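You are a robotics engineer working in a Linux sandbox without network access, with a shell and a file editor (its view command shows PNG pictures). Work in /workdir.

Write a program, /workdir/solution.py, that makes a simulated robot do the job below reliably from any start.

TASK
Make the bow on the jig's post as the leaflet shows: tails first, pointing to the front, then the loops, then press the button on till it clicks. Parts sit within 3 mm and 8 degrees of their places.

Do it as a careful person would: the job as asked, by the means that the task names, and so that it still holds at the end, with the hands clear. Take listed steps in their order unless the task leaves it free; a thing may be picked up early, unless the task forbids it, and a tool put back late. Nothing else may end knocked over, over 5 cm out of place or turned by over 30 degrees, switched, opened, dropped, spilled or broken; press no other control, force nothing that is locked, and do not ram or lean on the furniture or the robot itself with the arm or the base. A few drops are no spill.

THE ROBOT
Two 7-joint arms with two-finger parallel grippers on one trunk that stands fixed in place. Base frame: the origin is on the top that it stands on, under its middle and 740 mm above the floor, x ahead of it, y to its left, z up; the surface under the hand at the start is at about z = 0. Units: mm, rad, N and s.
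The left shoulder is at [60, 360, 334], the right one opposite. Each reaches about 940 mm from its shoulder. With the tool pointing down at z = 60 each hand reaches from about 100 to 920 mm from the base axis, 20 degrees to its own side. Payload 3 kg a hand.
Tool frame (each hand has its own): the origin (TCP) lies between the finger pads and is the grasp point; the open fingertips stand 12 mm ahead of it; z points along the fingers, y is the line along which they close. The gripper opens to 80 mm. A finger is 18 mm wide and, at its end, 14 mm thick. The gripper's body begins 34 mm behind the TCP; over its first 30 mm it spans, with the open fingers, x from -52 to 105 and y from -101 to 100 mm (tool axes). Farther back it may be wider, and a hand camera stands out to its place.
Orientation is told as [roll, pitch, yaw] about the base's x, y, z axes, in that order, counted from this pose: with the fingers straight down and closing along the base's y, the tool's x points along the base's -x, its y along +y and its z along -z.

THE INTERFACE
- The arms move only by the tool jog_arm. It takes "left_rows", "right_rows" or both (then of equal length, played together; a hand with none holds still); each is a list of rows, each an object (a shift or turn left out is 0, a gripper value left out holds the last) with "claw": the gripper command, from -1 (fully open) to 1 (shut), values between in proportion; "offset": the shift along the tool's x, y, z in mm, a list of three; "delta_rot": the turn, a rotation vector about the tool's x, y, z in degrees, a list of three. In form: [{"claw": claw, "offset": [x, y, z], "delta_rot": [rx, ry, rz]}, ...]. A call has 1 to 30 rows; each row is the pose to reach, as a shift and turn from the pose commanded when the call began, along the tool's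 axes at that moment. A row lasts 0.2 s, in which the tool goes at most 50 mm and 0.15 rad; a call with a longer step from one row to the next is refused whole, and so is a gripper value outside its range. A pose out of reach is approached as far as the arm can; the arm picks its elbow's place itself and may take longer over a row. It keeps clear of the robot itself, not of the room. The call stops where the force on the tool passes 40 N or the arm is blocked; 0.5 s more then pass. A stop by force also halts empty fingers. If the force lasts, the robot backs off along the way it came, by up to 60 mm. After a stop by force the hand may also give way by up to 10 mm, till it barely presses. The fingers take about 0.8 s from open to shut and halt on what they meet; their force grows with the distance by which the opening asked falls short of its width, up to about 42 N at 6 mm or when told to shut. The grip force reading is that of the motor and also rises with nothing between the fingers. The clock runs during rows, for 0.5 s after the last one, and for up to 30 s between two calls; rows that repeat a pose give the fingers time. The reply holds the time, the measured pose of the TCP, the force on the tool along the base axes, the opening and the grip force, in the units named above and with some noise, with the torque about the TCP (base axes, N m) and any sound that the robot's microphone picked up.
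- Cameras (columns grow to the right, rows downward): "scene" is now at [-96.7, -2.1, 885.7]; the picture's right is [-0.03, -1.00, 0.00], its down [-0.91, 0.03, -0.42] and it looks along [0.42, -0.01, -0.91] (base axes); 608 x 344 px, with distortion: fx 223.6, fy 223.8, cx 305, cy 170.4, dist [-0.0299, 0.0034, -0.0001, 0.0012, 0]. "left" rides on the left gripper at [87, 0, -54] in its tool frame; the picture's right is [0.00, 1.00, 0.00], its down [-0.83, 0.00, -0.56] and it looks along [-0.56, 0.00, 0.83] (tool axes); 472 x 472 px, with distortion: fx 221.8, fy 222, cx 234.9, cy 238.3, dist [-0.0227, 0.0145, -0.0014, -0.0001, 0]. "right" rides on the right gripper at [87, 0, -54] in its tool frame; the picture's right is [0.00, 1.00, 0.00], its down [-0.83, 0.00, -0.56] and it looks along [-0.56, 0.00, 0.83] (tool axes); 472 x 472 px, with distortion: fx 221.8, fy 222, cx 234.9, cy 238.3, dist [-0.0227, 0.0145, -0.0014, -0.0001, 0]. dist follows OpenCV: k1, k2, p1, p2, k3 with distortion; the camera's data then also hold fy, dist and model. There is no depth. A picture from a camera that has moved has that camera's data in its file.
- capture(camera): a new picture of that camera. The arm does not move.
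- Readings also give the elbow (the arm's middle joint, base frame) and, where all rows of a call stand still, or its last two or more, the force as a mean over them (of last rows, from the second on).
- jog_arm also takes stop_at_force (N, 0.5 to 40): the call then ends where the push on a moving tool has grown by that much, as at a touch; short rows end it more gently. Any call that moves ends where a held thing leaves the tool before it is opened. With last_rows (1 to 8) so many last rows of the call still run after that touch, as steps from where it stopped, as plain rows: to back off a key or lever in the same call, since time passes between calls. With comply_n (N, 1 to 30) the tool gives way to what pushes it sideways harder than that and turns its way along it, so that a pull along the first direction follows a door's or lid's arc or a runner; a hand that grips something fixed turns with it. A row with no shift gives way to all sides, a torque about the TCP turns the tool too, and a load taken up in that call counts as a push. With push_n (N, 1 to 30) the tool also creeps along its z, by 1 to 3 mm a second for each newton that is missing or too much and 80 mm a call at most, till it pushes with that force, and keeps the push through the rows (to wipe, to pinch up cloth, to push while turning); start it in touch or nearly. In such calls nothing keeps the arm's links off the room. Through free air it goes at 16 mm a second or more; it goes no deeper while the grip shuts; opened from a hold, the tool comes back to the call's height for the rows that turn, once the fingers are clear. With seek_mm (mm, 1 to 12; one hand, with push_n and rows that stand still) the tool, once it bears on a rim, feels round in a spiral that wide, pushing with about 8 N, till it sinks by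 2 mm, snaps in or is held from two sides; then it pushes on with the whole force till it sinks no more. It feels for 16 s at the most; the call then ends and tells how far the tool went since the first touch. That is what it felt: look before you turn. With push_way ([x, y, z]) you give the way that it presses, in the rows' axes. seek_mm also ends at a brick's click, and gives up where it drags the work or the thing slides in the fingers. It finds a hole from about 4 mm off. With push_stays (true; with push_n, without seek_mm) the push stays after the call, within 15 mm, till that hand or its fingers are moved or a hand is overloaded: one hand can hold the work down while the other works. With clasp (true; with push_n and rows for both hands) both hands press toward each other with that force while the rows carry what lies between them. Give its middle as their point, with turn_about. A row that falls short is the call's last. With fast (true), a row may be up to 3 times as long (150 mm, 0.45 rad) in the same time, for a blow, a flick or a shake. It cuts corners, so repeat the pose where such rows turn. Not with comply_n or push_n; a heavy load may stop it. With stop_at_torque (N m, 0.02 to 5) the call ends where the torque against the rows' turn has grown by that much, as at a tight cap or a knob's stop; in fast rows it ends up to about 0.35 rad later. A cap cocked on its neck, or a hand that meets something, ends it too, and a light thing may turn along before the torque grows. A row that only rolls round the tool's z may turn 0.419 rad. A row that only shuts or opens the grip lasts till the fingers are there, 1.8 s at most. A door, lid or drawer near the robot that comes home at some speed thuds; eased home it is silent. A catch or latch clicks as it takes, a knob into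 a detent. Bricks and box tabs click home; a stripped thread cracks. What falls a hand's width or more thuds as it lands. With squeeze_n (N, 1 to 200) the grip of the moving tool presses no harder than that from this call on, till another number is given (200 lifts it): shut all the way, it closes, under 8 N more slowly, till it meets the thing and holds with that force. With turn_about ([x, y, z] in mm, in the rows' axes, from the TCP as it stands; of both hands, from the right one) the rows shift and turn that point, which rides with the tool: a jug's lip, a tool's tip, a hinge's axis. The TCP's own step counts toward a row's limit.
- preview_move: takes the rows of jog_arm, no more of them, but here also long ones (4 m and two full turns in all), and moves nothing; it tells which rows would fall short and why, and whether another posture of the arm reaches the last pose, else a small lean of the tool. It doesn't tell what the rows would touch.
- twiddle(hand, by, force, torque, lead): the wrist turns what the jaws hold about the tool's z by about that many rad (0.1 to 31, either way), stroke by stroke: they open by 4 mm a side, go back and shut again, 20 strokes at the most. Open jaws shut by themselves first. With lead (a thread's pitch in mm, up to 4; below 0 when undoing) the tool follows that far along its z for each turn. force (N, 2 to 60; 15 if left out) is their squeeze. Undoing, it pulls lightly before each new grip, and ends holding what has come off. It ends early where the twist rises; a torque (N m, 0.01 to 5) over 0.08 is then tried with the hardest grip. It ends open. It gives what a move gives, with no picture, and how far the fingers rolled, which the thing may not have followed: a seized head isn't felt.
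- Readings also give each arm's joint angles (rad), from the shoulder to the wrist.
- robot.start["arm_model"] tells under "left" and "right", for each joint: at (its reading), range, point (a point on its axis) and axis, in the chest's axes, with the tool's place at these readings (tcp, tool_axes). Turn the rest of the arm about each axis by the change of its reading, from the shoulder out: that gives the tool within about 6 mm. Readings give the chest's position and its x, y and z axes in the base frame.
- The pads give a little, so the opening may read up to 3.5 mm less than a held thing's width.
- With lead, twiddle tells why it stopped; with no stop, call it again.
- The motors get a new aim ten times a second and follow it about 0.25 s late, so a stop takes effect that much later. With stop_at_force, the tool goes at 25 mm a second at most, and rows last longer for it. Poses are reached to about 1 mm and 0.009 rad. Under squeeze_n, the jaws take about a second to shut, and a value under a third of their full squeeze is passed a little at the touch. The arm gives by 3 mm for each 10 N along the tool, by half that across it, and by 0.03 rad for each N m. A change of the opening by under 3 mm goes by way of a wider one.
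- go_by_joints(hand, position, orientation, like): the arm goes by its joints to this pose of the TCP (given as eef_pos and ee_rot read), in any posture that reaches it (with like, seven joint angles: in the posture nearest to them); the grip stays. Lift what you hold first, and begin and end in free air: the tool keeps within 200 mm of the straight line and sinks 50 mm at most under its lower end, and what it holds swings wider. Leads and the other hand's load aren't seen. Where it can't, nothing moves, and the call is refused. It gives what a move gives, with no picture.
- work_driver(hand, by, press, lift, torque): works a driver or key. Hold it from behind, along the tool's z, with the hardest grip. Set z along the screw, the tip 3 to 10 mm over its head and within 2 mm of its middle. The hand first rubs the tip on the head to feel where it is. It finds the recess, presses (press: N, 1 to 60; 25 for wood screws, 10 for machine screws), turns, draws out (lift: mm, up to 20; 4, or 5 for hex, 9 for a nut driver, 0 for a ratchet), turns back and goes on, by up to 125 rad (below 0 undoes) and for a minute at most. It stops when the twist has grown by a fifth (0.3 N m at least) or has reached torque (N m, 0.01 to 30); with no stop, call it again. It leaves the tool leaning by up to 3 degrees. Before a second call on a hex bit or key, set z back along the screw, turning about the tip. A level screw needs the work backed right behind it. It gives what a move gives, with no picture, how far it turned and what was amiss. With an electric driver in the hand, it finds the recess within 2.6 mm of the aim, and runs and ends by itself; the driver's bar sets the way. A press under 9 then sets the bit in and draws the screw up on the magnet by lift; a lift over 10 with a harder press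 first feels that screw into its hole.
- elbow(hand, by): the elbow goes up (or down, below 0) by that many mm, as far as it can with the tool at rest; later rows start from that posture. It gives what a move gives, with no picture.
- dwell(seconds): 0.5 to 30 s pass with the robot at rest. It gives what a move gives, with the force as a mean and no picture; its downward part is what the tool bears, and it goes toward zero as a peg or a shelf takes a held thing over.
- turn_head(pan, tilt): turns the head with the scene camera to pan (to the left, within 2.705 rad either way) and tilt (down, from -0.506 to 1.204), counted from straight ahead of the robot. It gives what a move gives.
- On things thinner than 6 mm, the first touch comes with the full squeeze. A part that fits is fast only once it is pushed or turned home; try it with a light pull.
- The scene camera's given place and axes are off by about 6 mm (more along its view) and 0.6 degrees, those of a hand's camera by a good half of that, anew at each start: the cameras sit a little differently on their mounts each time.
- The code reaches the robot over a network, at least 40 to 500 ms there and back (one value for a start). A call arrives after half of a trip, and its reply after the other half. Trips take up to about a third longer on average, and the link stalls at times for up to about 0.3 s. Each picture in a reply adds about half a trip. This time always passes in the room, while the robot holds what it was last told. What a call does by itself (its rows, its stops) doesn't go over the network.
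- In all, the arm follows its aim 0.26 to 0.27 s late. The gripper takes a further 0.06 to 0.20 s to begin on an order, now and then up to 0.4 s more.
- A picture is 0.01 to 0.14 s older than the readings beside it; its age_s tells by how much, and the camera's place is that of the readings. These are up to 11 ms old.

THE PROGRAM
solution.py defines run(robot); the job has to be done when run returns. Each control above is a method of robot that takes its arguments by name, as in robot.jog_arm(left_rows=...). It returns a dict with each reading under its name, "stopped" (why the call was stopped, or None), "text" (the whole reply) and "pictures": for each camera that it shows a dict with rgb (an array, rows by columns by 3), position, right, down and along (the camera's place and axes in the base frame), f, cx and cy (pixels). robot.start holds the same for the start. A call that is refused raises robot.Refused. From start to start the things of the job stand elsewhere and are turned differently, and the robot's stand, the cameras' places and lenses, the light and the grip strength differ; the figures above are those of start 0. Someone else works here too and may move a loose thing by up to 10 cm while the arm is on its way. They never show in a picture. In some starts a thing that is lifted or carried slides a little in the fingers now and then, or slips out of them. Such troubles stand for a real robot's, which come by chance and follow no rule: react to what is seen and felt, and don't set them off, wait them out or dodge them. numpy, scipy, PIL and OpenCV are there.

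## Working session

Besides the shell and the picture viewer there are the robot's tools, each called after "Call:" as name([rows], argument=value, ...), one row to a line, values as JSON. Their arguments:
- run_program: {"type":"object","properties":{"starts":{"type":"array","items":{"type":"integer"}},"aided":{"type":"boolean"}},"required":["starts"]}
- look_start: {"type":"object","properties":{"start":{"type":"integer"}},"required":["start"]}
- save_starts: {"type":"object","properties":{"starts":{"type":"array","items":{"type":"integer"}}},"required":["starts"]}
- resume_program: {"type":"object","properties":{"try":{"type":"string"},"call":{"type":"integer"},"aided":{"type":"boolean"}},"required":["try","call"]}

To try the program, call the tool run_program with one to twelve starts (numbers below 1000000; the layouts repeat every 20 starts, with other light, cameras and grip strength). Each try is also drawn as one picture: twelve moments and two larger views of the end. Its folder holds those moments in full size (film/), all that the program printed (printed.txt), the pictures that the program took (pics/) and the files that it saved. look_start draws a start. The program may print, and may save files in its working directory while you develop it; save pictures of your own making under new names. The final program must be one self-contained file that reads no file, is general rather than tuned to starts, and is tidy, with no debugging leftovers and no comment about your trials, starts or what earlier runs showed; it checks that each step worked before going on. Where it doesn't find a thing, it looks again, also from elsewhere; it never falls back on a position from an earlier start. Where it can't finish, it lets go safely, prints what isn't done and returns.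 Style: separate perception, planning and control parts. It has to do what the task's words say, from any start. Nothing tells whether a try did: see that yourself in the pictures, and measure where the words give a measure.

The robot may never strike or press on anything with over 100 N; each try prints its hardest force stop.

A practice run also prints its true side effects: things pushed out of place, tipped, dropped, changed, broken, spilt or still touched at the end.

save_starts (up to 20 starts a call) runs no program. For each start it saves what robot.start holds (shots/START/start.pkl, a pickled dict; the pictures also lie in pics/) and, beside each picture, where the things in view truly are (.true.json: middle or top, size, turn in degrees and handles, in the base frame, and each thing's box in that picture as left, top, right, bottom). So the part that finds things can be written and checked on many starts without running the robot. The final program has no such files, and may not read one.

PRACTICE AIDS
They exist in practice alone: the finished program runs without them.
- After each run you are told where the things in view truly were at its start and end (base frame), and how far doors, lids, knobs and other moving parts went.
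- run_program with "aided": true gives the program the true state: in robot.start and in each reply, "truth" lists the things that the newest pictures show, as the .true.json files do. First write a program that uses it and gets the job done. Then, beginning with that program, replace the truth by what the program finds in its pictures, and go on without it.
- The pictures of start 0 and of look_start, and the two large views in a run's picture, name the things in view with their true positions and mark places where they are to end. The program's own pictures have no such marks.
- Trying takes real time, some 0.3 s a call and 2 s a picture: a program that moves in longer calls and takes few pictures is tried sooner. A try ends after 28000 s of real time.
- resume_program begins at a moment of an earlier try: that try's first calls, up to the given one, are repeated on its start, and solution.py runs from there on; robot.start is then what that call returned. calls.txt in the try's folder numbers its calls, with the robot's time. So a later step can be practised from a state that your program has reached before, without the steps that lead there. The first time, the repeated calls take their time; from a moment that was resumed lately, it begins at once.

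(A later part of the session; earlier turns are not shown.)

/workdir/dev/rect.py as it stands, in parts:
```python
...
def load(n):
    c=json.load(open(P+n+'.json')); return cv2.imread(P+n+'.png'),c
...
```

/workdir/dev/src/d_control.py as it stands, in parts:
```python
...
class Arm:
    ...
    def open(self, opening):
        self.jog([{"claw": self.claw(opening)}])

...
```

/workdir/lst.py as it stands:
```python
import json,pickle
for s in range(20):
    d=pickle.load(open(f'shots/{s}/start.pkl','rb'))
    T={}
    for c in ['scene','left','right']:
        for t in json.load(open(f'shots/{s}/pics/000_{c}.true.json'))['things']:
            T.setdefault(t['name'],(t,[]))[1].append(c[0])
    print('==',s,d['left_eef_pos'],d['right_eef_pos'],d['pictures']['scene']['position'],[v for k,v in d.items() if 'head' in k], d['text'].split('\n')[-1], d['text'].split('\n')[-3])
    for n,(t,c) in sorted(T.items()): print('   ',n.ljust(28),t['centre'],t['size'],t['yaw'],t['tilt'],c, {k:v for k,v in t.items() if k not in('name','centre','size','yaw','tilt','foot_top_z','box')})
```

```bash
cd /workdir; python -c "
import pickle, numpy as np
s=pickle.load(open('shots/0/start.pkl','rb'))
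m=s['arm_model']
for k in m:
    print(k)
    v=m[k]
    if isinstance(v,dict):
        for kk,vv in v.items():
            if isinstance(vv,list) and len(vv)==7:
                for j in vv: print('  ',j)
            else: print('  ',kk,vv)
    else: print(v)
"; python lst.py; cat dev/plantest.py; cat dev/vis.py; cat dev/mont.py; cat dev/pr.sh
```

```text
left
   0.34418
   -0.02164
   0.11484
   2.1855
   0.00297
   0.97738
   0.45745
   [-2.86234, 2.86234]
   [-1.72788, 1.72788]
   [-2.86234, 2.86234]
   [0.10472, 3.03687]
   [-2.86234, 2.86234]
   [-0.57596, 3.12414]
   [-3.64774, 2.07694]
   [60.0, 360.0, 0.0]
   [60.0, 360.0, 0.0]
   [53.6, 362.3, 316.0]
   [127.5, 325.8, 317.7]
   [454.4, 164.6, 171.4]
   [454.4, 164.6, 171.4]
   [533.4, 125.7, 64.4]
   [0.0, 0.0, -1.0]
   [0.3374, 0.9413, 0.0]
   [0.0203, -0.0073, -0.9998]
   [0.4431, 0.8965, 0.0025]
   [-0.7439, 0.3661, 0.5591]
   [0.4416, 0.8972, 0.0]
   [-0.0001, 0.0, 1.0]
   False
   False
   False
   False
   False
   False
   False
   tcp [533.4, 125.7, -35.6]
   tool_axes [[-1.0, 0.0, -0.0001], [0.0, 1.0, 0.0], [0.0001, 0.0, -1.0]]
right
   0.15813
   -0.15359
   0.08133
   2.43247
   0.01641
   0.86237
   0.22777
   [-2.86234, 2.86234]
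   [-1.72788, 1.72788]
   [-2.86234, 2.86234]
   [0.10472, 3.03687]
   [-2.86234, 2.86234]
   [-0.57596, 3.12414]
   [-3.64774, 2.07694]
   [60.0, -360.0, 0.0]
   [60.0, -360.0, 0.0]
   [12.2, -367.6, 312.3]
   [91.4, -348.2, 324.9]
   [427.5, -268.9, 137.6]
   [427.5, -268.9, 137.6]
   [513.2, -249.0, 30.6]
   [0.0, 0.0, 1.0]
   [-0.1575, 0.9875, 0.0]
   [-0.1511, -0.0241, 0.9882]
   [-0.2362, 0.9716, -0.0124]
   [0.7397, 0.1715, -0.6507]
   [-0.2258, 0.9742, 0.0001]
   [-0.0001, 0.0001, -1.0]
   False
   False
   False
   False
   False
   False
   False
   tcp [513.2, -249.0, -69.4]
   tool_axes [[-1.0, 0.0001, 0.0001], [0.0001, 1.0, 0.0001], [-0.0001, 0.0001, -1.0]]
== 0 [533.4, 125.7, 298.5] [513.3, -248.8, 264.7] [-96.7  -2.1 885.7] [[-0.033, 1.133]] head pan, tilt: [-0.033, 1.133] chest position: [-0.0, 0.0, 333.9]
    banded ribbon tails          [434.0, 306.0, 6.0] [162.0, 134.0, 12.0] -113.0 0 ['s', 'l', 'r'] {}
    bow leaflet                  [643.0, 34.0, 133.0] [420.0, 193.0, 265.0] -89.0 0 ['s', 'l', 'r'] {}
    dotted ribbon loops          [303.0, -236.0, 15.0] [180.0, 50.0, 30.0] -85.0 0 ['s', 'l', 'r'] {}
    green bow back               [360.0, 20.0, 51.0] [30.0, 70.0, 81.0] -90.0 0 ['s', 'l', 'r'] {}
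    red bow button               [489.0, -362.0, 17.0] [25.0, 25.0, 33.0] -75.0 0 ['s', 'l', 'r'] {}
    red striped ribbon loops     [174.0, -207.0, 15.0] [200.0, 50.0, 30.0] -62.0 0 ['s', 'l', 'r'] {}
    small lime ribbon loops      [467.0, -249.0, 20.0] [111.0, 38.0, 40.0] -118.0 0 ['s', 'l', 'r'] {}
    snowflake ribbon loops       [196.0, 267.0, 15.0] [200.0, 50.0, 30.0] -112.0 0 ['s', 'l', 'r'] {}
== 1 [392.6, 504.3, 291.8] [484.4, 24.5, 319.8] [-98.6  26.6 888.9] [[0.408, 1.086]] head pan, tilt: [0.408, 1.086] chest position: [0.0, 0.2, 334.0]
    banded ribbon tails          [438.0, 588.0, 6.0] [162.0, 134.0, 12.0] -87.0 0 ['s', 'l', 'r'] {}
    bow leaflet                  [643.0, 427.0, 133.0] [420.0, 193.0, 265.0] -89.0 0 ['s', 'l', 'r'] {}
    dotted ribbon loops          [308.0, -12.0, 15.0] [180.0, 50.0, 30.0] -86.0 0 ['s', 'l', 'r'] {}
    green bow back               [360.0, 320.0, 51.0] [30.0, 70.0, 81.0] -90.0 0 ['s', 'l', 'r'] {}
    red bow button               [533.0, -45.0, 17.0] [25.0, 25.0, 33.0] -52.0 0 ['s', 'l', 'r'] {}
    red striped ribbon loops     [224.0, 1.0, 15.0] [200.0, 50.0, 30.0] -85.0 0 ['s', 'l', 'r'] {}
    small lime ribbon loops      [532.0, 68.0, 20.0] [111.0, 38.0, 40.0] -108.0 0 ['s', 'l', 'r'] {}
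== 2 [409.6, 488.8, 317.3] [558.0, 46.5, 341.4] [-99.9  28.9 888.7] [[0.45, 1.087]] head pan, tilt: [0.45, 1.087] chest position: [0.0, 0.1, 334.0]
    banded ribbon tails          [535.0, 641.0, 6.0] [162.0, 134.0, 12.0] -132.0 0 ['s', 'l', 'r'] {}
    bow leaflet                  [620.0, 236.0, 133.0] [420.0, 193.0, 265.0] -91.0 0 ['s', 'l', 'r'] {}
    dotted ribbon loops          [324.0, -4.0, 15.0] [180.0, 50.0, 30.0] -82.0 0 ['s', 'l', 'r'] {}
    green bow back               [360.0, 320.0, 51.0] [30.0, 70.0, 81.0] -90.0 0 ['s', 'l', 'r'] {}
    red bow button               [585.0, -38.0, 17.0] [25.0, 25.0, 33.0] -26.0 0 ['s', 'l', 'r'] {}
    red striped ribbon loops     [159.0, 114.0, 15.0] [200.0, 50.0, 30.0] -55.0 0 ['s', 'l', 'r'] {}
    small lime ribbon loops      [454.0, 50.0, 20.0] [111.0, 38.0, 40.0] -109.0 0 ['s', 'l', 'r'] {}
== 3 [659.8, 192.7, 311.5] [487.8, -274.6, 259.7] [-9.960e+01  3.000e-01  8.835e+02] [[0.005, 1.169]] head pan, tilt: [0.005, 1.169] chest position: [0.2, -0.0, 334.2]
    banded ribbon tails          [354.0, 328.0, 6.0] [162.0, 134.0, 12.0] -88.0 0 ['s', 'l', 'r'] {}
    bow leaflet                  [583.0, 96.0, 133.0] [420.0, 193.0, 265.0] -89.0 0 ['s', 'l', 'r'] {}
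    dotted ribbon loops          [280.0, -248.0, 15.0] [180.0, 50.0, 30.0] -104.0 0 ['s', 'l', 'r'] {}
    green bow back               [310.0, 20.0, 51.0] [30.0, 70.0, 81.0] -90.0 0 ['s', 'l', 'r'] {}
    red bow button               [373.0, -309.0, 17.0] [25.0, 25.0, 33.0] 132.0 0 ['s', 'l', 'r'] {}
    red striped ribbon loops     [147.0, -199.0, 15.0] [200.0, 50.0, 30.0] -67.0 0 ['s', 'l', 'r'] {}
    small lime ribbon loops      [402.0, -194.0, 20.0] [111.0, 38.0, 40.0] -81.0 0 ['s', 'l', 'r'] {}
    snowflake ribbon loops       [200.0, 334.0, 15.0] [200.0, 50.0, 30.0] -109.0 0 ['s', 'l', 'r'] {}
== 4 [496.7, 325.6, 354.1] [531.0, -131.2, 326.0] [-98.   15.6 886.3] [[0.248, 1.124]] head pan, tilt: [0.248, 1.124] chest position: [0.1, 0.1, 334.0]
    banded ribbon tails          [480.0, 415.0, 6.0] [162.0, 134.0, 12.0] -97.0 0 ['s', 'l', 'r'] {}
    bow leaflet                  [602.0, 74.0, 133.0] [420.0, 193.0, 265.0] -87.0 0 ['s', 'l', 'r'] {}
    dotted ribbon loops          [346.0, -196.0, 15.0] [180.0, 50.0, 30.0] -94.0 0 ['s', 'l', 'r'] {}
    green bow back               [360.0, 120.0, 51.0] [30.0, 70.0, 81.0] -90.0 0 ['s', 'l', 'r'] {}
    red bow button               [463.0, -243.0, 17.0] [25.0, 25.0, 33.0] -106.0 0 ['s', 'l', 'r'] {}
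    red striped ribbon loops     [154.0, -74.0, 15.0] [200.0, 50.0, 30.0] -111.0 0 ['s', 'l', 'r'] {}
    small lime ribbon loops      [443.0, -132.0, 20.0] [111.0, 38.0, 40.0] -79.0 0 ['s', 'l', 'r'] {}
    snowflake ribbon loops       [252.0, 423.0, 15.0] [200.0, 50.0, 30.0] 89.0 0 ['s', 'l', 'r'] {}
== 5 [471.9, 264.1, 313.0] [644.6, -189.5, 345.1] [-9.510e+01  4.000e-01  8.873e+02] [[0.005, 1.11]] head pan, tilt: [0.005, 1.11] chest position: [0.0, 0.1, 334.1]
    banded ribbon tails          [466.0, 407.0, 6.0] [162.0, 134.0, 12.0] -80.0 0 ['s', 'l', 'r'] {}
    bow leaflet                  [651.0, 85.0, 133.0] [420.0, 193.0, 265.0] -91.0 0 ['s', 'l', 'r'] {}
    dotted ribbon loops          [368.0, -145.0, 15.0] [180.0, 50.0, 30.0] -112.0 0 ['s', 'l', 'r'] {}
    green bow back               [360.0, 120.0, 51.0] [30.0, 70.0, 81.0] -90.0 0 ['s', 'l', 'r'] {}
    red bow button               [537.0, -265.0, 17.0] [25.0, 25.0, 33.0] -139.0 0 ['s', 'l', 'r'] {}
    red striped ribbon loops     [220.0, -193.0, 15.0] [200.0, 50.0, 30.0] 59.0 0 ['s', 'l', 'r'] {}
    small lime ribbon loops      [489.0, -141.0, 20.0] [111.0, 38.0, 40.0] -118.0 0 ['s', 'l', 'r'] {}
    snowflake ribbon loops       [232.0, 345.0, 15.0] [200.0, 50.0, 30.0] 64.0 0 ['s', 'l', 'r'] {}
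== 6 [530.7, 319.0, 315.1] [662.6, -117.0, 307.5] [-100.4   25.8  887.2] [[0.408, 1.11]] head pan, tilt: [0.408, 1.11] chest position: [0.1, 0.1, 333.9]
    banded ribbon tails          [414.0, 426.0, 6.0] [162.0, 134.0, 12.0] 120.0 0 ['s', 'l', 'r'] {}
    bow leaflet                  [601.0, 90.0, 133.0] [420.0, 193.0, 265.0] -89.0 0 ['s', 'l', 'r'] {}
    dotted ribbon loops          [306.0, -190.0, 15.0] [180.0, 50.0, 30.0] -105.0 0 ['s', 'l', 'r'] {}
    green bow back               [310.0, 120.0, 51.0] [30.0, 70.0, 81.0] -90.0 0 ['s', 'l', 'r'] {}
    red bow button               [515.0, -162.0, 17.0] [25.0, 25.0, 33.0] -84.0 0 ['s', 'l', 'r'] {}
    red striped ribbon loops     [120.0, -117.0, 15.0] [200.0, 50.0, 30.0] -107.0 0 ['s', 'l', 'r'] {}
    small lime ribbon loops      [404.0, -124.0, 20.0] [111.0, 38.0, 40.0] 99.0 0 ['s', 'l', 'r'] {}
    snowflake ribbon loops       [226.0, 459.0, 15.0] [200.0, 50.0, 30.0] -75.0 0 ['s', 'l', 'r'] {}
== 7 [446.4, 319.4, 335.3] [572.4, -136.4, 291.9] [-100.3   16.   884.5] [[0.262, 1.152]] head pan, tilt: [0.262, 1.152] chest position: [-0.0, 0.1, 334.1]
    banded ribbon tails          [435.0, 380.0, 6.0] [162.0, 134.0, 12.0] -90.0 0 ['s', 'l', 'r'] {}
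    bow leaflet                  [616.0, 150.0, 133.0] [420.0, 193.0, 265.0] -89.0 0 ['s', 'l', 'r'] {}
    dotted ribbon loops          [267.0, -193.0, 15.0] [180.0, 50.0, 30.0] -102.0 0 ['s', 'l', 'r'] {}
    green bow back               [360.0, 120.0, 51.0] [30.0, 70.0, 81.0] -90.0 0 ['s', 'l', 'r'] {}
    red bow button               [456.0, -240.0, 17.0] [25.0, 25.0, 33.0] -83.0 0 ['s', 'l', 'r'] {}
    red striped ribbon loops     [135.0, -134.0, 15.0] [200.0, 50.0, 30.0] 92.0 0 ['s', 'l', 'r'] {}
    small lime ribbon loops      [516.0, -157.0, 20.0] [111.0, 38.0, 40.0] -23.0 0 ['s', 'l', 'r'] {}
    snowflake ribbon loops       [243.0, 405.0, 15.0] [200.0, 50.0, 30.0] -87.0 0 ['s', 'l', 'r'] {}
== 8 [604.9, 39.2, 258.8] [467.4, -310.3, 280.9] [-9.490e+01  8.000e-01  8.873e+02] [[0.014, 1.11]] head pan, tilt: [0.014, 1.11] chest position: [-0.0, 0.1, 334.0]
    banded ribbon tails          [451.0, 266.0, 6.0] [162.0, 134.0, 12.0] -112.0 0 ['s', 'l', 'r'] {}
    bow leaflet                  [660.0, -50.0, 133.0] [420.0, 193.0, 265.0] -90.0 0 ['s', 'l', 'r'] {}
    dotted ribbon loops          [354.0, -309.0, 15.0] [180.0, 50.0, 30.0] -88.0 0 ['s', 'l', 'r'] {}
    green bow back               [360.0, -30.0, 51.0] [30.0, 70.0, 81.0] -90.0 0 ['s', 'l', 'r'] {}
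    red bow button               [513.0, -283.0, 17.0] [25.0, 25.0, 33.0] -28.0 0 ['s', 'l', 'r'] {}
    red striped ribbon loops     [217.0, -300.0, 15.0] [200.0, 50.0, 30.0] -69.0 0 ['s', 'l', 'r'] {}
    small lime ribbon loops      [433.0, -291.0, 20.0] [111.0, 38.0, 40.0] -81.0 0 ['s', 'l', 'r'] {}
    snowflake ribbon loops       [257.0, 307.0, 15.0] [200.0, 50.0, 30.0] 98.0 0 ['s', 'l', 'r'] {}
== 9 [609.2, 190.2, 253.9] [627.7, -298.4, 341.9] [-93.9  -2.6 888.2] [[-0.04, 1.094]] head pan, tilt: [-0.04, 1.094] chest position: [-0.0, 0.1, 334.0]
    banded ribbon tails          [444.0, 309.0, 6.0] [162.0, 134.0, 12.0] -87.0 0 ['s', 'l', 'r'] {}
    bow leaflet                  [634.0, -16.0, 133.0] [420.0, 193.0, 265.0] -88.0 0 ['s', 'l', 'r'] {}
    dotted ribbon loops          [374.0, -307.0, 15.0] [180.0, 50.0, 30.0] -91.0 0 ['s', 'l', 'r'] {}
    green bow back               [360.0, 20.0, 51.0] [30.0, 70.0, 81.0] -90.0 0 ['s', 'l', 'r'] {}
    red bow button               [546.0, -275.0, 17.0] [25.0, 25.0, 33.0] -9.0 0 ['s', 'l', 'r'] {}
    red striped ribbon loops     [256.0, -233.0, 15.0] [200.0, 50.0, 30.0] -106.0 0 ['s', 'l', 'r'] {}
    small lime ribbon loops      [457.0, -231.0, 20.0] [111.0, 38.0, 40.0] -110.0 0 ['s', 'l', 'r'] {}
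    snowflake ribbon loops       [256.0, 319.0, 15.0] [200.0, 50.0, 30.0] -111.0 0 ['s', 'l', 'r'] {}
== 10 [599.5, 354.5, 294.1] [648.7, -135.1, 264.5] [-95.   10.6 888.1] [[0.162, 1.098]] head pan, tilt: [0.162, 1.098] chest position: [0.0, 0.0, 333.9]
    banded ribbon tails          [461.0, 483.0, 6.0] [162.0, 134.0, 12.0] -101.0 0 ['s', 'l', 'r'] {}
    bow leaflet                  [642.0, 108.0, 133.0] [420.0, 193.0, 265.0] -92.0 0 ['s', 'l', 'r'] {}
    dotted ribbon loops          [306.0, -195.0, 15.0] [180.0, 50.0, 30.0] -82.0 0 ['s', 'l', 'r'] {}
    green bow back               [360.0, 120.0, 51.0] [30.0, 70.0, 81.0] -90.0 0 ['s', 'l', 'r'] {}
    red bow button               [390.0, -275.0, 17.0] [25.0, 25.0, 33.0] -68.0 0 ['s', 'l', 'r'] {}
    red striped ribbon loops     [212.0, -182.0, 15.0] [200.0, 50.0, 30.0] -95.0 0 ['s', 'l', 'r'] {}
    small lime ribbon loops      [470.0, -163.0, 20.0] [111.0, 38.0, 40.0] -104.0 0 ['s', 'l', 'r'] {}
    snowflake ribbon loops       [212.0, 430.0, 15.0] [200.0, 50.0, 30.0] -63.0 0 ['s', 'l', 'r'] {}
== 11 [370.3, 543.1, 275.4] [564.0, 48.6, 255.1] [-104.2   36.3  888.6] [[0.578, 1.089]] head pan, tilt: [0.578, 1.089] chest position: [0.0, 0.1, 334.0]
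    banded ribbon tails          [454.0, 638.0, 6.0] [162.0, 134.0, 12.0] -37.0 0 ['s', 'l', 'r'] {}
    bow leaflet                  [625.0, 287.0, 133.0] [420.0, 193.0, 265.0] -97.0 0 ['s', 'l', 'r'] {}
    dotted ribbon loops          [338.0, -11.0, 15.0] [180.0, 50.0, 30.0] -112.0 0 ['s', 'l', 'r'] {}
    green bow back               [360.0, 320.0, 51.0] [30.0, 70.0, 81.0] -90.0 0 ['s', 'l', 'r'] {}
    red bow button               [443.0, 1.0, 17.0] [25.0, 25.0, 33.0] 0.0 0 ['s', 'l', 'r'] {}
    red striped ribbon loops     [211.0, 51.0, 15.0] [200.0, 50.0, 30.0] -107.0 0 ['s', 'l', 'r'] {}
    small lime ribbon loops      [438.0, 99.0, 20.0] [111.0, 38.0, 40.0] -91.0 0 ['s', 'l', 'r'] {}
    snowflake ribbon loops       [195.0, 572.0, 15.0] [200.0, 50.0, 30.0] -106.0 0 ['s', 'l', 'r'] {}
== 12 [656.2, 134.2, 304.7] [471.8, -333.8, 289.8] [-96.   14.6 887.7] [[0.225, 1.103]] head pan, tilt: [0.225, 1.103] chest position: [0.2, -0.0, 334.1]
    banded ribbon tails          [433.0, 280.0, 6.0] [162.0, 134.0, 12.0] -82.0 0 ['s', 'l', 'r'] {}
    bow leaflet                  [640.0, 38.0, 133.0] [420.0, 193.0, 265.0] -87.0 0 ['s', 'l', 'r'] {}
    dotted ribbon loops          [327.0, -291.0, 15.0] [180.0, 50.0, 30.0] -86.0 0 ['s', 'l', 'r'] {}
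    green bow back               [360.0, 20.0, 51.0] [30.0, 70.0, 81.0] -90.0 0 ['s', 'l', 'r'] {}
    red bow button               [529.0, -329.0, 17.0] [25.0, 25.0, 33.0] -67.0 0 ['s', 'l', 'r'] {}
    red striped ribbon loops     [212.0, -260.0, 15.0] [200.0, 50.0, 30.0] -81.0 0 ['s', 'l', 'r'] {}
    small lime ribbon loops      [457.0, -230.0, 20.0] [111.0, 38.0, 40.0] -97.0 0 ['s', 'l', 'r'] {}
    snowflake ribbon loops       [219.0, 340.0, 15.0] [200.0, 50.0, 30.0] -100.0 0 ['s', 'l', 'r'] {}
== 13 [464.5, 485.2, 291.4] [599.9, 3.2, 314.3] [-101.8   28.5  887.1] [[0.456, 1.114]] head pan, tilt: [0.456, 1.114] chest position: [-0.0, -0.0, 334.1]
    banded ribbon tails          [437.0, 629.0, 6.0] [162.0, 134.0, 12.0] -103.0 0 ['s', 'l', 'r'] {}
    bow leaflet                  [652.0, 357.0, 133.0] [420.0, 193.0, 265.0] -94.0 0 ['s', 'l', 'r'] {}
    dotted ribbon loops          [335.0, 33.0, 15.0] [180.0, 50.0, 30.0] -90.0 0 ['s', 'l', 'r'] {}
    green bow back               [360.0, 320.0, 51.0] [30.0, 70.0, 81.0] -90.0 0 ['s', 'l', 'r'] {}
    red bow button               [445.0, -92.0, 17.0] [25.0, 25.0, 33.0] 139.0 0 ['s', 'l', 'r'] {}
    red striped ribbon loops     [195.0, 42.0, 15.0] [200.0, 50.0, 30.0] -67.0 0 ['s', 'l', 'r'] {}
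    small lime ribbon loops      [469.0, 73.0, 20.0] [111.0, 38.0, 40.0] -79.0 0 ['s', 'l', 'r'] {}
== 14 [522.8, 9.9, 340.6] [524.6, -361.4, 292.0] [-90.9  -1.7 891. ] [[-0.024, 1.054]] head pan, tilt: [-0.024, 1.054] chest position: [-0.0, 0.1, 333.9]
    banded ribbon tails          [551.0, 268.0, 6.0] [162.0, 134.0, 12.0] 136.0 0 ['s', 'l', 'r'] {}
    bow leaflet                  [648.0, -78.0, 133.0] [420.0, 193.0, 265.0] -93.0 0 ['s', 'l', 'r'] {}
    dotted ribbon loops          [372.0, -384.0, 15.0] [180.0, 50.0, 30.0] -94.0 0 ['s', 'l', 'r'] {}
    green bow back               [360.0, -80.0, 51.0] [30.0, 70.0, 81.0] -90.0 0 ['s', 'l', 'r'] {}
    red bow button               [513.0, -426.0, 17.0] [25.0, 25.0, 33.0] 85.0 0 ['s', 'l', 'r'] {}
    red striped ribbon loops     [267.0, -375.0, 15.0] [200.0, 50.0, 30.0] -99.0 0 ['s', 'l', 'r'] {}
    small lime ribbon loops      [472.0, -317.0, 20.0] [111.0, 38.0, 40.0] -137.0 0 ['s', 'l', 'r'] {}
    snowflake ribbon loops       [348.0, 205.0, 15.0] [200.0, 50.0, 30.0] -107.0 0 ['s', 'l', 'r'] {}
== 15 [570.2, 53.3, 356.5] [429.8, -516.2, 337.1] [-93.9  -2.6 888.3] [[-0.04, 1.094]] head pan, tilt: [-0.04, 1.094] chest position: [0.0, -0.0, 334.0]
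    banded ribbon tails          [443.0, 284.0, 6.0] [162.0, 134.0, 12.0] 167.0 0 ['s', 'l', 'r'] {}
    bow leaflet                  [558.0, -48.0, 133.0] [420.0, 193.0, 265.0] -94.0 0 ['s', 'l', 'r'] {}
    dotted ribbon loops          [316.0, -358.0, 15.0] [180.0, 50.0, 30.0] -89.0 0 ['s', 'l', 'r'] {}
    green bow back               [310.0, -80.0, 51.0] [30.0, 70.0, 81.0] -90.0 0 ['s', 'l', 'r'] {}
    red bow button               [551.0, -420.0, 17.0] [25.0, 25.0, 33.0] 73.0 0 ['s', 'l', 'r'] {}
    red striped ribbon loops     [228.0, -430.0, 15.0] [200.0, 50.0, 30.0] -89.0 0 ['s', 'l', 'r'] {}
    small lime ribbon loops      [389.0, -335.0, 20.0] [111.0, 38.0, 40.0] -77.0 0 ['s', 'l', 'r'] {}
    snowflake ribbon loops       [247.0, 270.0, 15.0] [200.0, 50.0, 30.0] -55.0 0 ['s', 'l', 'r'] {}
== 16 [554.9, -73.7, 294.0] [192.5, -758.5, 323.6] [-100.4  -29.5  888.5] [[-0.461, 1.091]] head pan, tilt: [-0.461, 1.091] chest position: [-0.1, 0.1, 334.1]
    banded ribbon tails          [501.0, 53.0, 6.0] [162.0, 134.0, 12.0] -177.0 0 ['s', 'l', 'r'] {}
    bow leaflet                  [602.0, -328.0, 133.0] [420.0, 193.0, 265.0] -91.0 0 ['s', 'l', 'r'] {}
    dotted ribbon loops          [327.0, -557.0, 15.0] [180.0, 50.0, 30.0] -106.0 0 ['s', 'l', 'r'] {}
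    green bow back               [360.0, -280.0, 51.0] [30.0, 70.0, 81.0] -90.0 0 ['s', 'l', 'r'] {}
    red bow button               [509.0, -652.0, 17.0] [25.0, 25.0, 33.0] -21.0 0 ['s', 'l', 'r'] {}
    red striped ribbon loops     [205.0, -599.0, 15.0] [200.0, 50.0, 30.0] -101.0 0 ['s', 'l', 'r'] {}
    small lime ribbon loops      [438.0, -517.0, 20.0] [111.0, 38.0, 40.0] -78.0 0 ['s', 'l', 'r'] {}
    snowflake ribbon loops       [181.0, -79.0, 15.0] [200.0, 50.0, 30.0] 69.0 0 ['s', 'l', 'r'] {}
== 17 [611.4, 189.5, 332.2] [588.0, -285.8, 327.0] [-9.620e+01  7.000e-01  8.862e+02] [[0.01, 1.127]] head pan, tilt: [0.01, 1.127] chest position: [0.1, -0.2, 334.2]
    banded ribbon tails          [425.0, 305.0, 6.0] [162.0, 134.0, 12.0] -86.0 0 ['s', 'l', 'r'] {}
    bow leaflet                  [637.0, 17.0, 133.0] [420.0, 193.0, 265.0] -86.0 0 ['s', 'l', 'r'] {}
    dotted ribbon loops          [319.0, -273.0, 15.0] [180.0, 50.0, 30.0] -98.0 0 ['s', 'l', 'r'] {}
    green bow back               [360.0, 20.0, 51.0] [30.0, 70.0, 81.0] -90.0 0 ['s', 'l', 'r'] {}
    red bow button               [410.0, -396.0, 17.0] [25.0, 25.0, 33.0] 83.0 0 ['s', 'l', 'r'] {}
    red striped ribbon loops     [193.0, -186.0, 15.0] [200.0, 50.0, 30.0] -81.0 0 ['s', 'l', 'r'] {}
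    small lime ribbon loops      [448.0, -236.0, 20.0] [111.0, 38.0, 40.0] -88.0 0 ['s', 'l', 'r'] {}
    snowflake ribbon loops       [196.0, 218.0, 15.0] [200.0, 50.0, 30.0] -103.0 0 ['s', 'l', 'r'] {}
== 18 [459.5, 521.3, 319.2] [549.2, 96.9, 298.5] [-102.8   32.1  887.7] [[0.511, 1.103]] head pan, tilt: [0.511, 1.103] chest position: [0.1, 0.1, 334.0]
    banded ribbon tails          [457.0, 572.0, 6.0] [162.0, 134.0, 12.0] -96.0 0 ['s', 'l', 'r'] {}
    bow leaflet                  [633.0, 245.0, 133.0] [420.0, 193.0, 265.0] -86.0 0 ['s', 'l', 'r'] {}
    dotted ribbon loops          [311.0, 51.0, 15.0] [180.0, 50.0, 30.0] -104.0 0 ['s', 'l', 'r'] {}
    green bow back               [360.0, 320.0, 51.0] [30.0, 70.0, 81.0] -90.0 0 ['s', 'l', 'r'] {}
    red bow button               [574.0, -39.0, 17.0] [25.0, 25.0, 33.0] -122.0 0 ['s', 'l', 'r'] {}
    red striped ribbon loops     [194.0, 65.0, 15.0] [200.0, 50.0, 30.0] -97.0 0 ['s', 'l', 'r'] {}
    small lime ribbon loops      [448.0, 85.0, 20.0] [111.0, 38.0, 40.0] -95.0 0 ['s', 'l', 'r'] {}
== 19 [575.1, 378.0, 308.4] [549.1, -98.7, 323.2] [-100.2   25.   887.1] [[0.396, 1.112]] head pan, tilt: [0.396, 1.112] chest position: [-0.0, 0.1, 333.8]
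    banded ribbon tails          [549.0, 411.0, 6.0] [162.0, 134.0, 12.0] -139.0 0 ['s', 'l', 'r'] {}
    bow leaflet                  [621.0, -6.0, 133.0] [420.0, 193.0, 265.0] -97.0 0 ['s', 'l', 'r'] {}
    dotted ribbon loops          [300.0, -212.0, 15.0] [180.0, 50.0, 30.0] -124.0 0 ['s', 'l', 'r'] {}
    green bow back               [360.0, 120.0, 51.0] [30.0, 70.0, 81.0] -90.0 0 ['s', 'l', 'r'] {}
    red bow button               [416.0, -272.0, 17.0] [25.0, 25.0, 33.0] -79.0 0 ['s', 'l', 'r'] {}
    red striped ribbon loops     [163.0, -133.0, 15.0] [200.0, 50.0, 30.0] -91.0 0 ['s', 'l', 'r'] {}
    small lime ribbon loops      [458.0, -162.0, 20.0] [111.0, 38.0, 40.0] -98.0 0 ['s', 'l', 'r'] {}
    snowflake ribbon loops       [263.0, 423.0, 15.0] [200.0, 50.0, 30.0] -127.0 0 ['s', 'l', 'r'] {}
import json,time,sys
NAMES = {"banded ribbon tails": TAILS, "snowflake ribbon loops": SNOWFLAKE, "red striped ribbon loops": STRIPED,
         "dotted ribbon loops": DOTTED, "small lime ribbon loops": LIME, "red bow button": BUTTON}
print(len(hand_points(36,6)),len(hand_points(80,18)),len(hand_points(80,30)))
for s in range(20):
    T={}
    for c in ['scene','left','right']:
        for t in json.load(open(f'/workdir/shots/{s}/pics/000_{c}.true.json'))['things']: T[t['name']]=t
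    w=World();p = at_height(T['green bow back']['centre'], 0)
    w.post = Column(p, POST_RADIUS, POST_TOP); w.board = Board(p - (25, 0, 0), 0)
    t = T['bow leaflet']; w.leaflet = Leaflet(at_height(t['centre'], 0) - about_z(t['yaw'] + 90) @ (96, 0, 0), t['yaw'] + 90)
    for n,k in NAMES.items():
        if n in T:
            t=T[n];h=t['yaw']+(90 if k is TAILS else 0)
            w.loose[k]=Part(k,at_height(t['centre'],0)+(about_z(h)@(56,0,0) if k is TAILS else 0),h)
    o=[]
    for k in RECIPE:
        if k in w.loose:
            t0=time.time();pl=next(Planner(w,k).plans(w.loose[k]),None);t1=time.time()
            if pl is None: o.append(k.name[:4]+' NONE')
            else:
                g=pl.grasp;P=whole_path(w,pl,parking(pl.side,p[1]))
                o.append(f"{k.name[:3]} {pl.side[0]} {g.twist}/{g.lean}{'' if g.on_hub else 'B' if g.width else 'PUSH'} {'d%.0f'%(pl.goal.base[2]-k.seat) if pl.onto_post else 'SHIFT'+str(np.round(pl.goal.base-pl.part.base)[:2])+str(pl.goal.heading-pl.part.heading)} c{pl.cost:.0f} z{max(q.tcp[2] for q in P[13:]):.0f} t{t1-t0:.1f}+{time.time()-t1:.1f}")
            del w.loose[k]
        w.stacked[k]=w.seated(k)
    print(s,' | '.join(o))
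import pickle,numpy as np,cv2
exec(open('/workdir/dev/base.py').read())
def proj(c,X):
    d=np.asarray(X,float)-np.array(c['position']); x=d@c['right'];y=d@c['down'];z=d@c['along']
    x=x/z;y=y/z;k1,k2,p1,p2,k3=c['dist'];r2=x*x+y*y;k=1+k1*r2+k2*r2*r2
    return np.stack([c['f']*(x*k+2*p1*x*y+p2*(r2+2*x*x))+c['cx'],c['fy']*(y*k+p1*(r2+2*y*y)+2*p2*x*y)+c['cy']],-1)
def warp(c,X):
    uv=proj(c,X).astype('f'); return cv2.remap(c['rgb'],uv[...,0],uv[...,1],cv2.INTER_CUBIC)
def sheet(ims,cols,out):
    h=max(i.shape[0] for i in ims);w=max(i.shape[1] for i in ims)
    W=np.zeros((h*((len(ims)+cols-1)//cols),w*cols,3),np.uint8)
    for k,i in enumerate(ims):
        if i.ndim==2: i=np.dstack([i]*3)
        W[(k//cols)*h:(k//cols)*h+i.shape[0],(k%cols)*w:(k%cols)*w+i.shape[1]]=i
    cv2.imwrite(out,W[...,::-1])
import sys
from PIL import Image, ImageDraw
# mont.py out cols scale rot files...
out,cols,sc,rot=sys.argv[1],int(sys.argv[2]),float(sys.argv[3]),int(sys.argv[4])
ims=[Image.open(f).convert('RGB') for f in sys.argv[5:]]
ims=[i.rotate(rot).resize((int(i.width*sc),int(i.height*sc)),Image.LANCZOS) for i in ims]
w=max(i.width for i in ims);h=max(i.height for i in ims)
W=Image.new('RGB',(w*cols,h*((len(ims)+cols-1)//cols)))
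for k,i in enumerate(ims):
    ImageDraw.Draw(i).text((3,3),sys.argv[5+k].split('/')[-1],fill=(0,255,255))
    W.paste(i,((k%cols)*w,(k//cols)*h))
W.save(out)
sed -E 's/ T \[[^]]*\]//; s/\{\}//; s/ \[[0-9., ]*\]$//; s/\(the readings.*//; s/changed by as much.*//; s/ribbon //; s/\.0([],  ])/\1/g' $1 | cut -c1-${2:-170}
```

```bash
cd /workdir; cat runs/017_start0/printed.txt | head -80; cat runs/017_start19/printed.txt | head -90
```

```text
tails [486. 284.   0.] -23.0
   plan left twist 190 lean 30 anchor [0 0 2] post False goal [485.5 284.1   0. ] -113 cost 25 cpu 2.7
   MOVED
tails [429. 300.   0.] -24.0
   plan left twist 0 lean 40 anchor [0 0 2] post True goal [360.  20.  19.] 0 cost 4 cpu 0.2
      preview: left hand would fall short: row 19, 20, 21, 22, 23, 24, 25, 26 (row 19: joint 5, 6 at its end (1 is at the shoulder); short by 6.0 mm and 1.501 rad; another posture of the arm reaches the last pose)
   plan left twist 0 lean 35 anchor [0 0 2] post True goal [360.  20.  19.] 0 cost 7 cpu 0.3
      preview: left hand would fall short: row 19, 20, 21, 22, 23, 24, 25, 26 (row 19: joint 5, 6 at its end (1 is at the shoulder); short by 6.0 mm and 1.431 rad; another posture of the arm reaches the last pose)
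   plan left twist -10 lean 40 anchor [0 0 2] post True goal [360.  20.  19.] 0 cost 9 cpu 0.4
      preview: left hand would fall short: row 23, 24, 25, 26 (row 23: joint 5, 6 at its end (1 is at the shoulder); short by 6.0 mm and 1.449 rad; another posture of the arm reaches the last pose)
   plan left twist 10 lean 40 anchor [0 0 2] post True goal [360.  20.  19.] 0 cost 10 cpu 0.4
      preview: left hand would fall short: row 15, 16, 17, 18, 19, 20, 21, 22, 23, 24, 25, 26 (row 15: joint 5, 6 at its end (1 is at the shoulder); short by 7.0 mm and 1.763 rad; another posture of the arm reaches 
   plan left twist -10 lean 35 anchor [0 0 2] post True goal [360.  20.  19.] 0 cost 12 cpu 0.5
      preview: left hand would fall short: row 23, 24, 25, 26 (row 23: joint 5, 6 at its end (1 is at the shoulder); short by 6.0 mm and 1.379 rad; another posture of the arm reaches the last pose)
   plan left twist 10 lean 35 anchor [0 0 2] post True goal [360.  20.  19.] 0 cost 12 cpu 0.6
      preview: left hand would fall short: row 15, 16, 17, 18, 19, 20, 21, 22, 23, 24, 25, 26 (row 15: joint 5, 6 at its end (1 is at the shoulder); short by 6.0 mm and 1.658 rad; another posture of the arm reaches 
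   plan left twist -20 lean 40 anchor [0 0 2] post True goal [360.  20.  19.] 0 cost 14 cpu 0.6
   down: 0.2 above [-0.2 -0.2  0.2] [-0.079, 0.545, 0.342, 2.295, -0.559, 1.066, -0.037]
   shut 20.9 [429.2 300.2   0. ] h -24.0 tilt 0 z [0.0, 12.0]
   over 20.9 [360.  20.  99.] h 0.0 tilt 0 z [99.0, 112.0] slid [-0.1  0.5  0.1] [0.161, 0.529, 0.611, 2.054, -0.009, 1.288, 0.461]
   on post: 0.3 above [360.  20.  19.] h 0.0 tilt 0 z [19.0, 32.0]
   released [360.  20.  19.] h 0.0 tilt 1 z [18.0, 31.0]
snowflake loops [196. 267.   0.] -112.0
   plan left twist 0 lean 45 anchor [74.  0.  2.] post False goal [236. 227.   0.] -142 cost 63 cpu 0.9
   down: -0.1 above [-0.5  0.1 -0.1] [0.456, 0.435, 0.695, 2.801, -0.983, 0.998, 0.216]
   shut 49.7 [196. 267.   0.] h -113.0 tilt 0 z [0.0, 30.0]
   over 49.7 [235. 226.  55.] h -141.0 tilt 0 z [55.0, 86.0] slid [-0.5 -0.6 -0.2] [0.73, 0.042, 0.658, 2.96, -0.96, 0.887, -0.154]
   put down 0.6999999999999957
      STOP stopped in row 1 (left hand): the arm was blocked (arm near the robot's body); the commanded pose is now the measured one
   released [237. 227.   0.] h -142.0 tilt 0 z [0.0, 30.0]
snowflake loops [237. 227.   0.] -142.0
   plan left twist 180 lean 30 anchor [0 0 2] post True goal [360.   20.   37.7] 120 cost 26 cpu 0.7
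   down: 0.0 above [0.2 0.4 0. ] [0.312, 0.222, 0.197, 2.932, 1.152, 0.48, 0.024]
   shut 22.4 [237. 227.   0.] h -142.0 tilt 0 z [0.0, 30.0]
   over 22.4 [360.  20.  98.] h 121.0 tilt 0 z [98.0, 128.0] slid [ 0.2  0.5 -0. ] [0.265, 0.442, 0.628, 2.145, -0.342, 1.194, 0.094]
   on post: 39.5 above [361.  19.  77.] h 120.0 tilt 0 z [77.0, 107.0]
   comply: 0.3 above [360.  20.  38.] h 120.0 tilt 0 z [38.0, 69.0]
   released [359.  20.  31.] h 120.0 tilt 1 z [30.0, 62.0]
striped loops [ 174. -207.    0.] -62.0
   plan right twist 170 lean 30 anchor [0 0 2] post True goal [360.  20.  43.] 240 cost 18 cpu 0.3
   down: -0.2 above [ 0.6 -0.2 -0.2] [-0.241, -0.922, 2.129, 2.93, 1.244, 0.799, -1.365]
   shut 21.8 [ 175. -207.    0.] h -62.0 tilt 1 z [0.0, 30.0]
   go failed right [ 219.3 -153.5   72. ] 94.19426151950735 29.965692685342056 wanted Pose(tcp=array([360.13788537,  20.91158523, 116.6       ]), yaw=np.float64(49.9452486026471), lean=np.float64(30.02298846485514)) [-0.351, -0.967, 1.815, 2.789, 0.934, 1.028, -1.204]
   over 21.8 [ 219. -155.   55.] h -76.0 tilt 0 z [55.0, 85.0] slid [0.4 0.9 0.7] [-0.351, -0.967, 1.815, 2.789, 0.934, 1.028, -1.204]
GAVE UP carry failed
tails [586. 369.   0.] -49.0
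   plan left twist 10 lean 35 anchor [0 0 2] post True goal [360. 120.  19.] 0 cost 12 cpu 0.2
   down: 0.5 above [-0.9 -0.2  0.5] [0.112, 0.737, -0.028, 1.834, -0.339, 1.124, -0.363]
   shut 21.8 [584.7 368.7   0. ] h -49.0 tilt 0 z [0.0, 12.0]
   over 21.8 [361. 117.  99.] h 0.0 tilt 1 z [98.0, 112.0] slid [-0.7 -0.1 -0.2] [0.321, 0.201, 0.202, 2.436, 0.398, 1.033, 0.408]
   on post: 0.2 above [361. 119.  19.] h -1.0 tilt 0 z [19.0, 31.0]
   released [361. 119.  19.] h -1.0 tilt 1 z [18.0, 31.0]
snowflake loops [263. 423.   0.] -127.0
   plan left twist 180 lean 30 anchor [0 0 2] post True goal [360.  120.   37.7] 120 cost 20 cpu 0.3
   down: -0.7 above [ 1.5 -0.8 -0.7] [-0.171, 0.236, -0.168, 2.899, 0.637, 0.553, -0.052]
   shut 22.2 [264. 422.   0.] h -127.0 tilt 0 z [0.0, 30.0]
   over 22.2 [362. 121.  99.] h 120.0 tilt 0 z [99.0, 130.0] slid [-0.1  0.   0.3] [0.422, 0.201, 0.302, 2.421, -0.239, 1.038, -0.143]
   on post: 1.8 above [359. 119.  39.] h 120.0 tilt 0 z [39.0, 70.0]
   released [359. 120.  31.] h 120.0 tilt 1 z [30.0, 62.0]
striped loops [ 163. -133.    0.] -91.0
   plan right twist 180 lean 25 anchor [0 0 2] post True goal [360. 120.  43.] 240 cost 3 cpu 0.8
   down: 1.0 above [1.1 1.5 1. ] [0.705, 0.265, 0.387, 2.836, -0.569, 0.531, 0.105]
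   shut 22.3 [ 164. -133.    0.] h -91.0 tilt 0 z [0.0, 30.0]
   over 22.3 [361. 119. 100.] h -119.0 tilt 0 z [100.0, 130.0] slid [-0.1 -0.1 -0.1] [0.686, 0.618, 0.375, 1.761, -0.229, 1.246, 0.106]
   on post: 34.2 above [359. 122.  77.] h -120.0 tilt 1 z [77.0, 107.0]
   comply: -0.1 above [360. 120.  43.] h -120.0 tilt 0 z [43.0, 73.0]
   released [360. 120.  43.] h -118.0 tilt 1 z [43.0, 73.0]
dotted loops [ 300. -212.    0.] -124.0
   plan right twist 180 lean 25 anchor [0 0 2] post True goal [360. 120.  55.] 180 cost 6 cpu 1.3
   down: 1.2 above [2.  0.6 1.2] [0.377, 0.284, 0.178, 2.749, -0.431, 0.56, -0.009]
   shut 22.3 [ 301. -213.    0.] h -124.0 tilt 0 z [0.0, 30.0]
   over 22.3 [361. 120.  99.] h -180.0 tilt 0 z [99.0, 129.0] slid [-0.1  0.4  0.2] [0.59, 0.531, 0.349, 1.934, 0.197, 0.991, 0.777]
   on post: -0.3 above [360. 120.  55.] h -180.0 tilt 0 z [55.0, 85.0]
   released [360. 120.  55.] h -180.0 tilt 0 z [54.0, 86.0]
lime loops [ 458. -162.    0.] -98.0
   plan right twist 450 lean -15 anchor [ 0. 27.  3.] post False goal [ 418.4 -156.4    0. ] -98 cost 5 cpu 5.6
   down: -0.2 above [ 1.4 -0.4 -0.2] [0.806, 0.52, -0.412, 2.532, -0.525, -0.105, 1.131]
   pushed [ 438.7 -159.1   17.9] [ 420. -157.    0.] h -96.0 tilt 0 z [0.0, 40.0]
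lime loops [ 420. -157.    0.] -96.0
   plan right twist 180 lean 18 anchor [0 0 2] post True goal [360.  120.   67.3] 270 cost 5 cpu 2.4
   down: -0.8 above [ 1.1  0.7 -0.8] [0.274, 0.438, 0.243, 2.456, -0.717, 0.564, -0.291]
   shut 22.6 [ 421. -157.    0.] h -96.0 tilt 2 z [0.0, 41.0]
   over 22.6 [359. 119. 102.] h -91.0 tilt 2 z [101.0, 142.0] slid [ 0.4 -0.  -0.8] [0.593, 0.555, 0.499, 1.918, -0.468, 1.065, -0.201]
   on post: 0.3 above [360. 121.  68.] h -90.0 tilt 2 z [68.0, 109.0]
   released [359. 120.  67.] h -90.0 tilt 0 z [67.0, 107.0]
button [ 416. -272.    0.] -79.0
   plan right twist 0 lean 15 anchor [ 0  0 11] post True goal [360.  120.   79.5] 90 cost 1 cpu 0.3
   down: -0.1 above [-0.9 -0.4 -0.1] [0.098, 0.312, 0.101, 2.662, -0.913, 0.356, -0.489]
   shut 24.2 [ 415. -272.    0.] h -80.0 tilt 0 z [0.0, 33.0]
   over 24.2 [361.  123.   97.5] h -80.0 tilt 1 z [97.0, 131.0] slid [-1.   0.1 -0.6] [0.571, 0.525, 0.508, 1.951, -0.45, 1.005, -0.225]
   on post: 1.3 above [360.  120.   80.5] h -80.0 tilt 0 z [81.0, 114.0]
       ['heard: snap']
   press 7.0 [360.  121.   79.5] h -80.0 tilt 1 z [80.0, 113.0]
   released [360.  120.   79.5] h -80.0 tilt 0 z [80.0, 113.0]
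DONE [('tail', 0.0, np.float64(0.0)), ('snow', 1.0, np.float64(0.0)), ('stri', 2.0, np.float64(0.0)), ('dott', 0.0, np.float64(0.0)), ('lime', 0.0, np.float64(0.0)), ('butt', -170.0, np.float64(0.0))] calls 155
```

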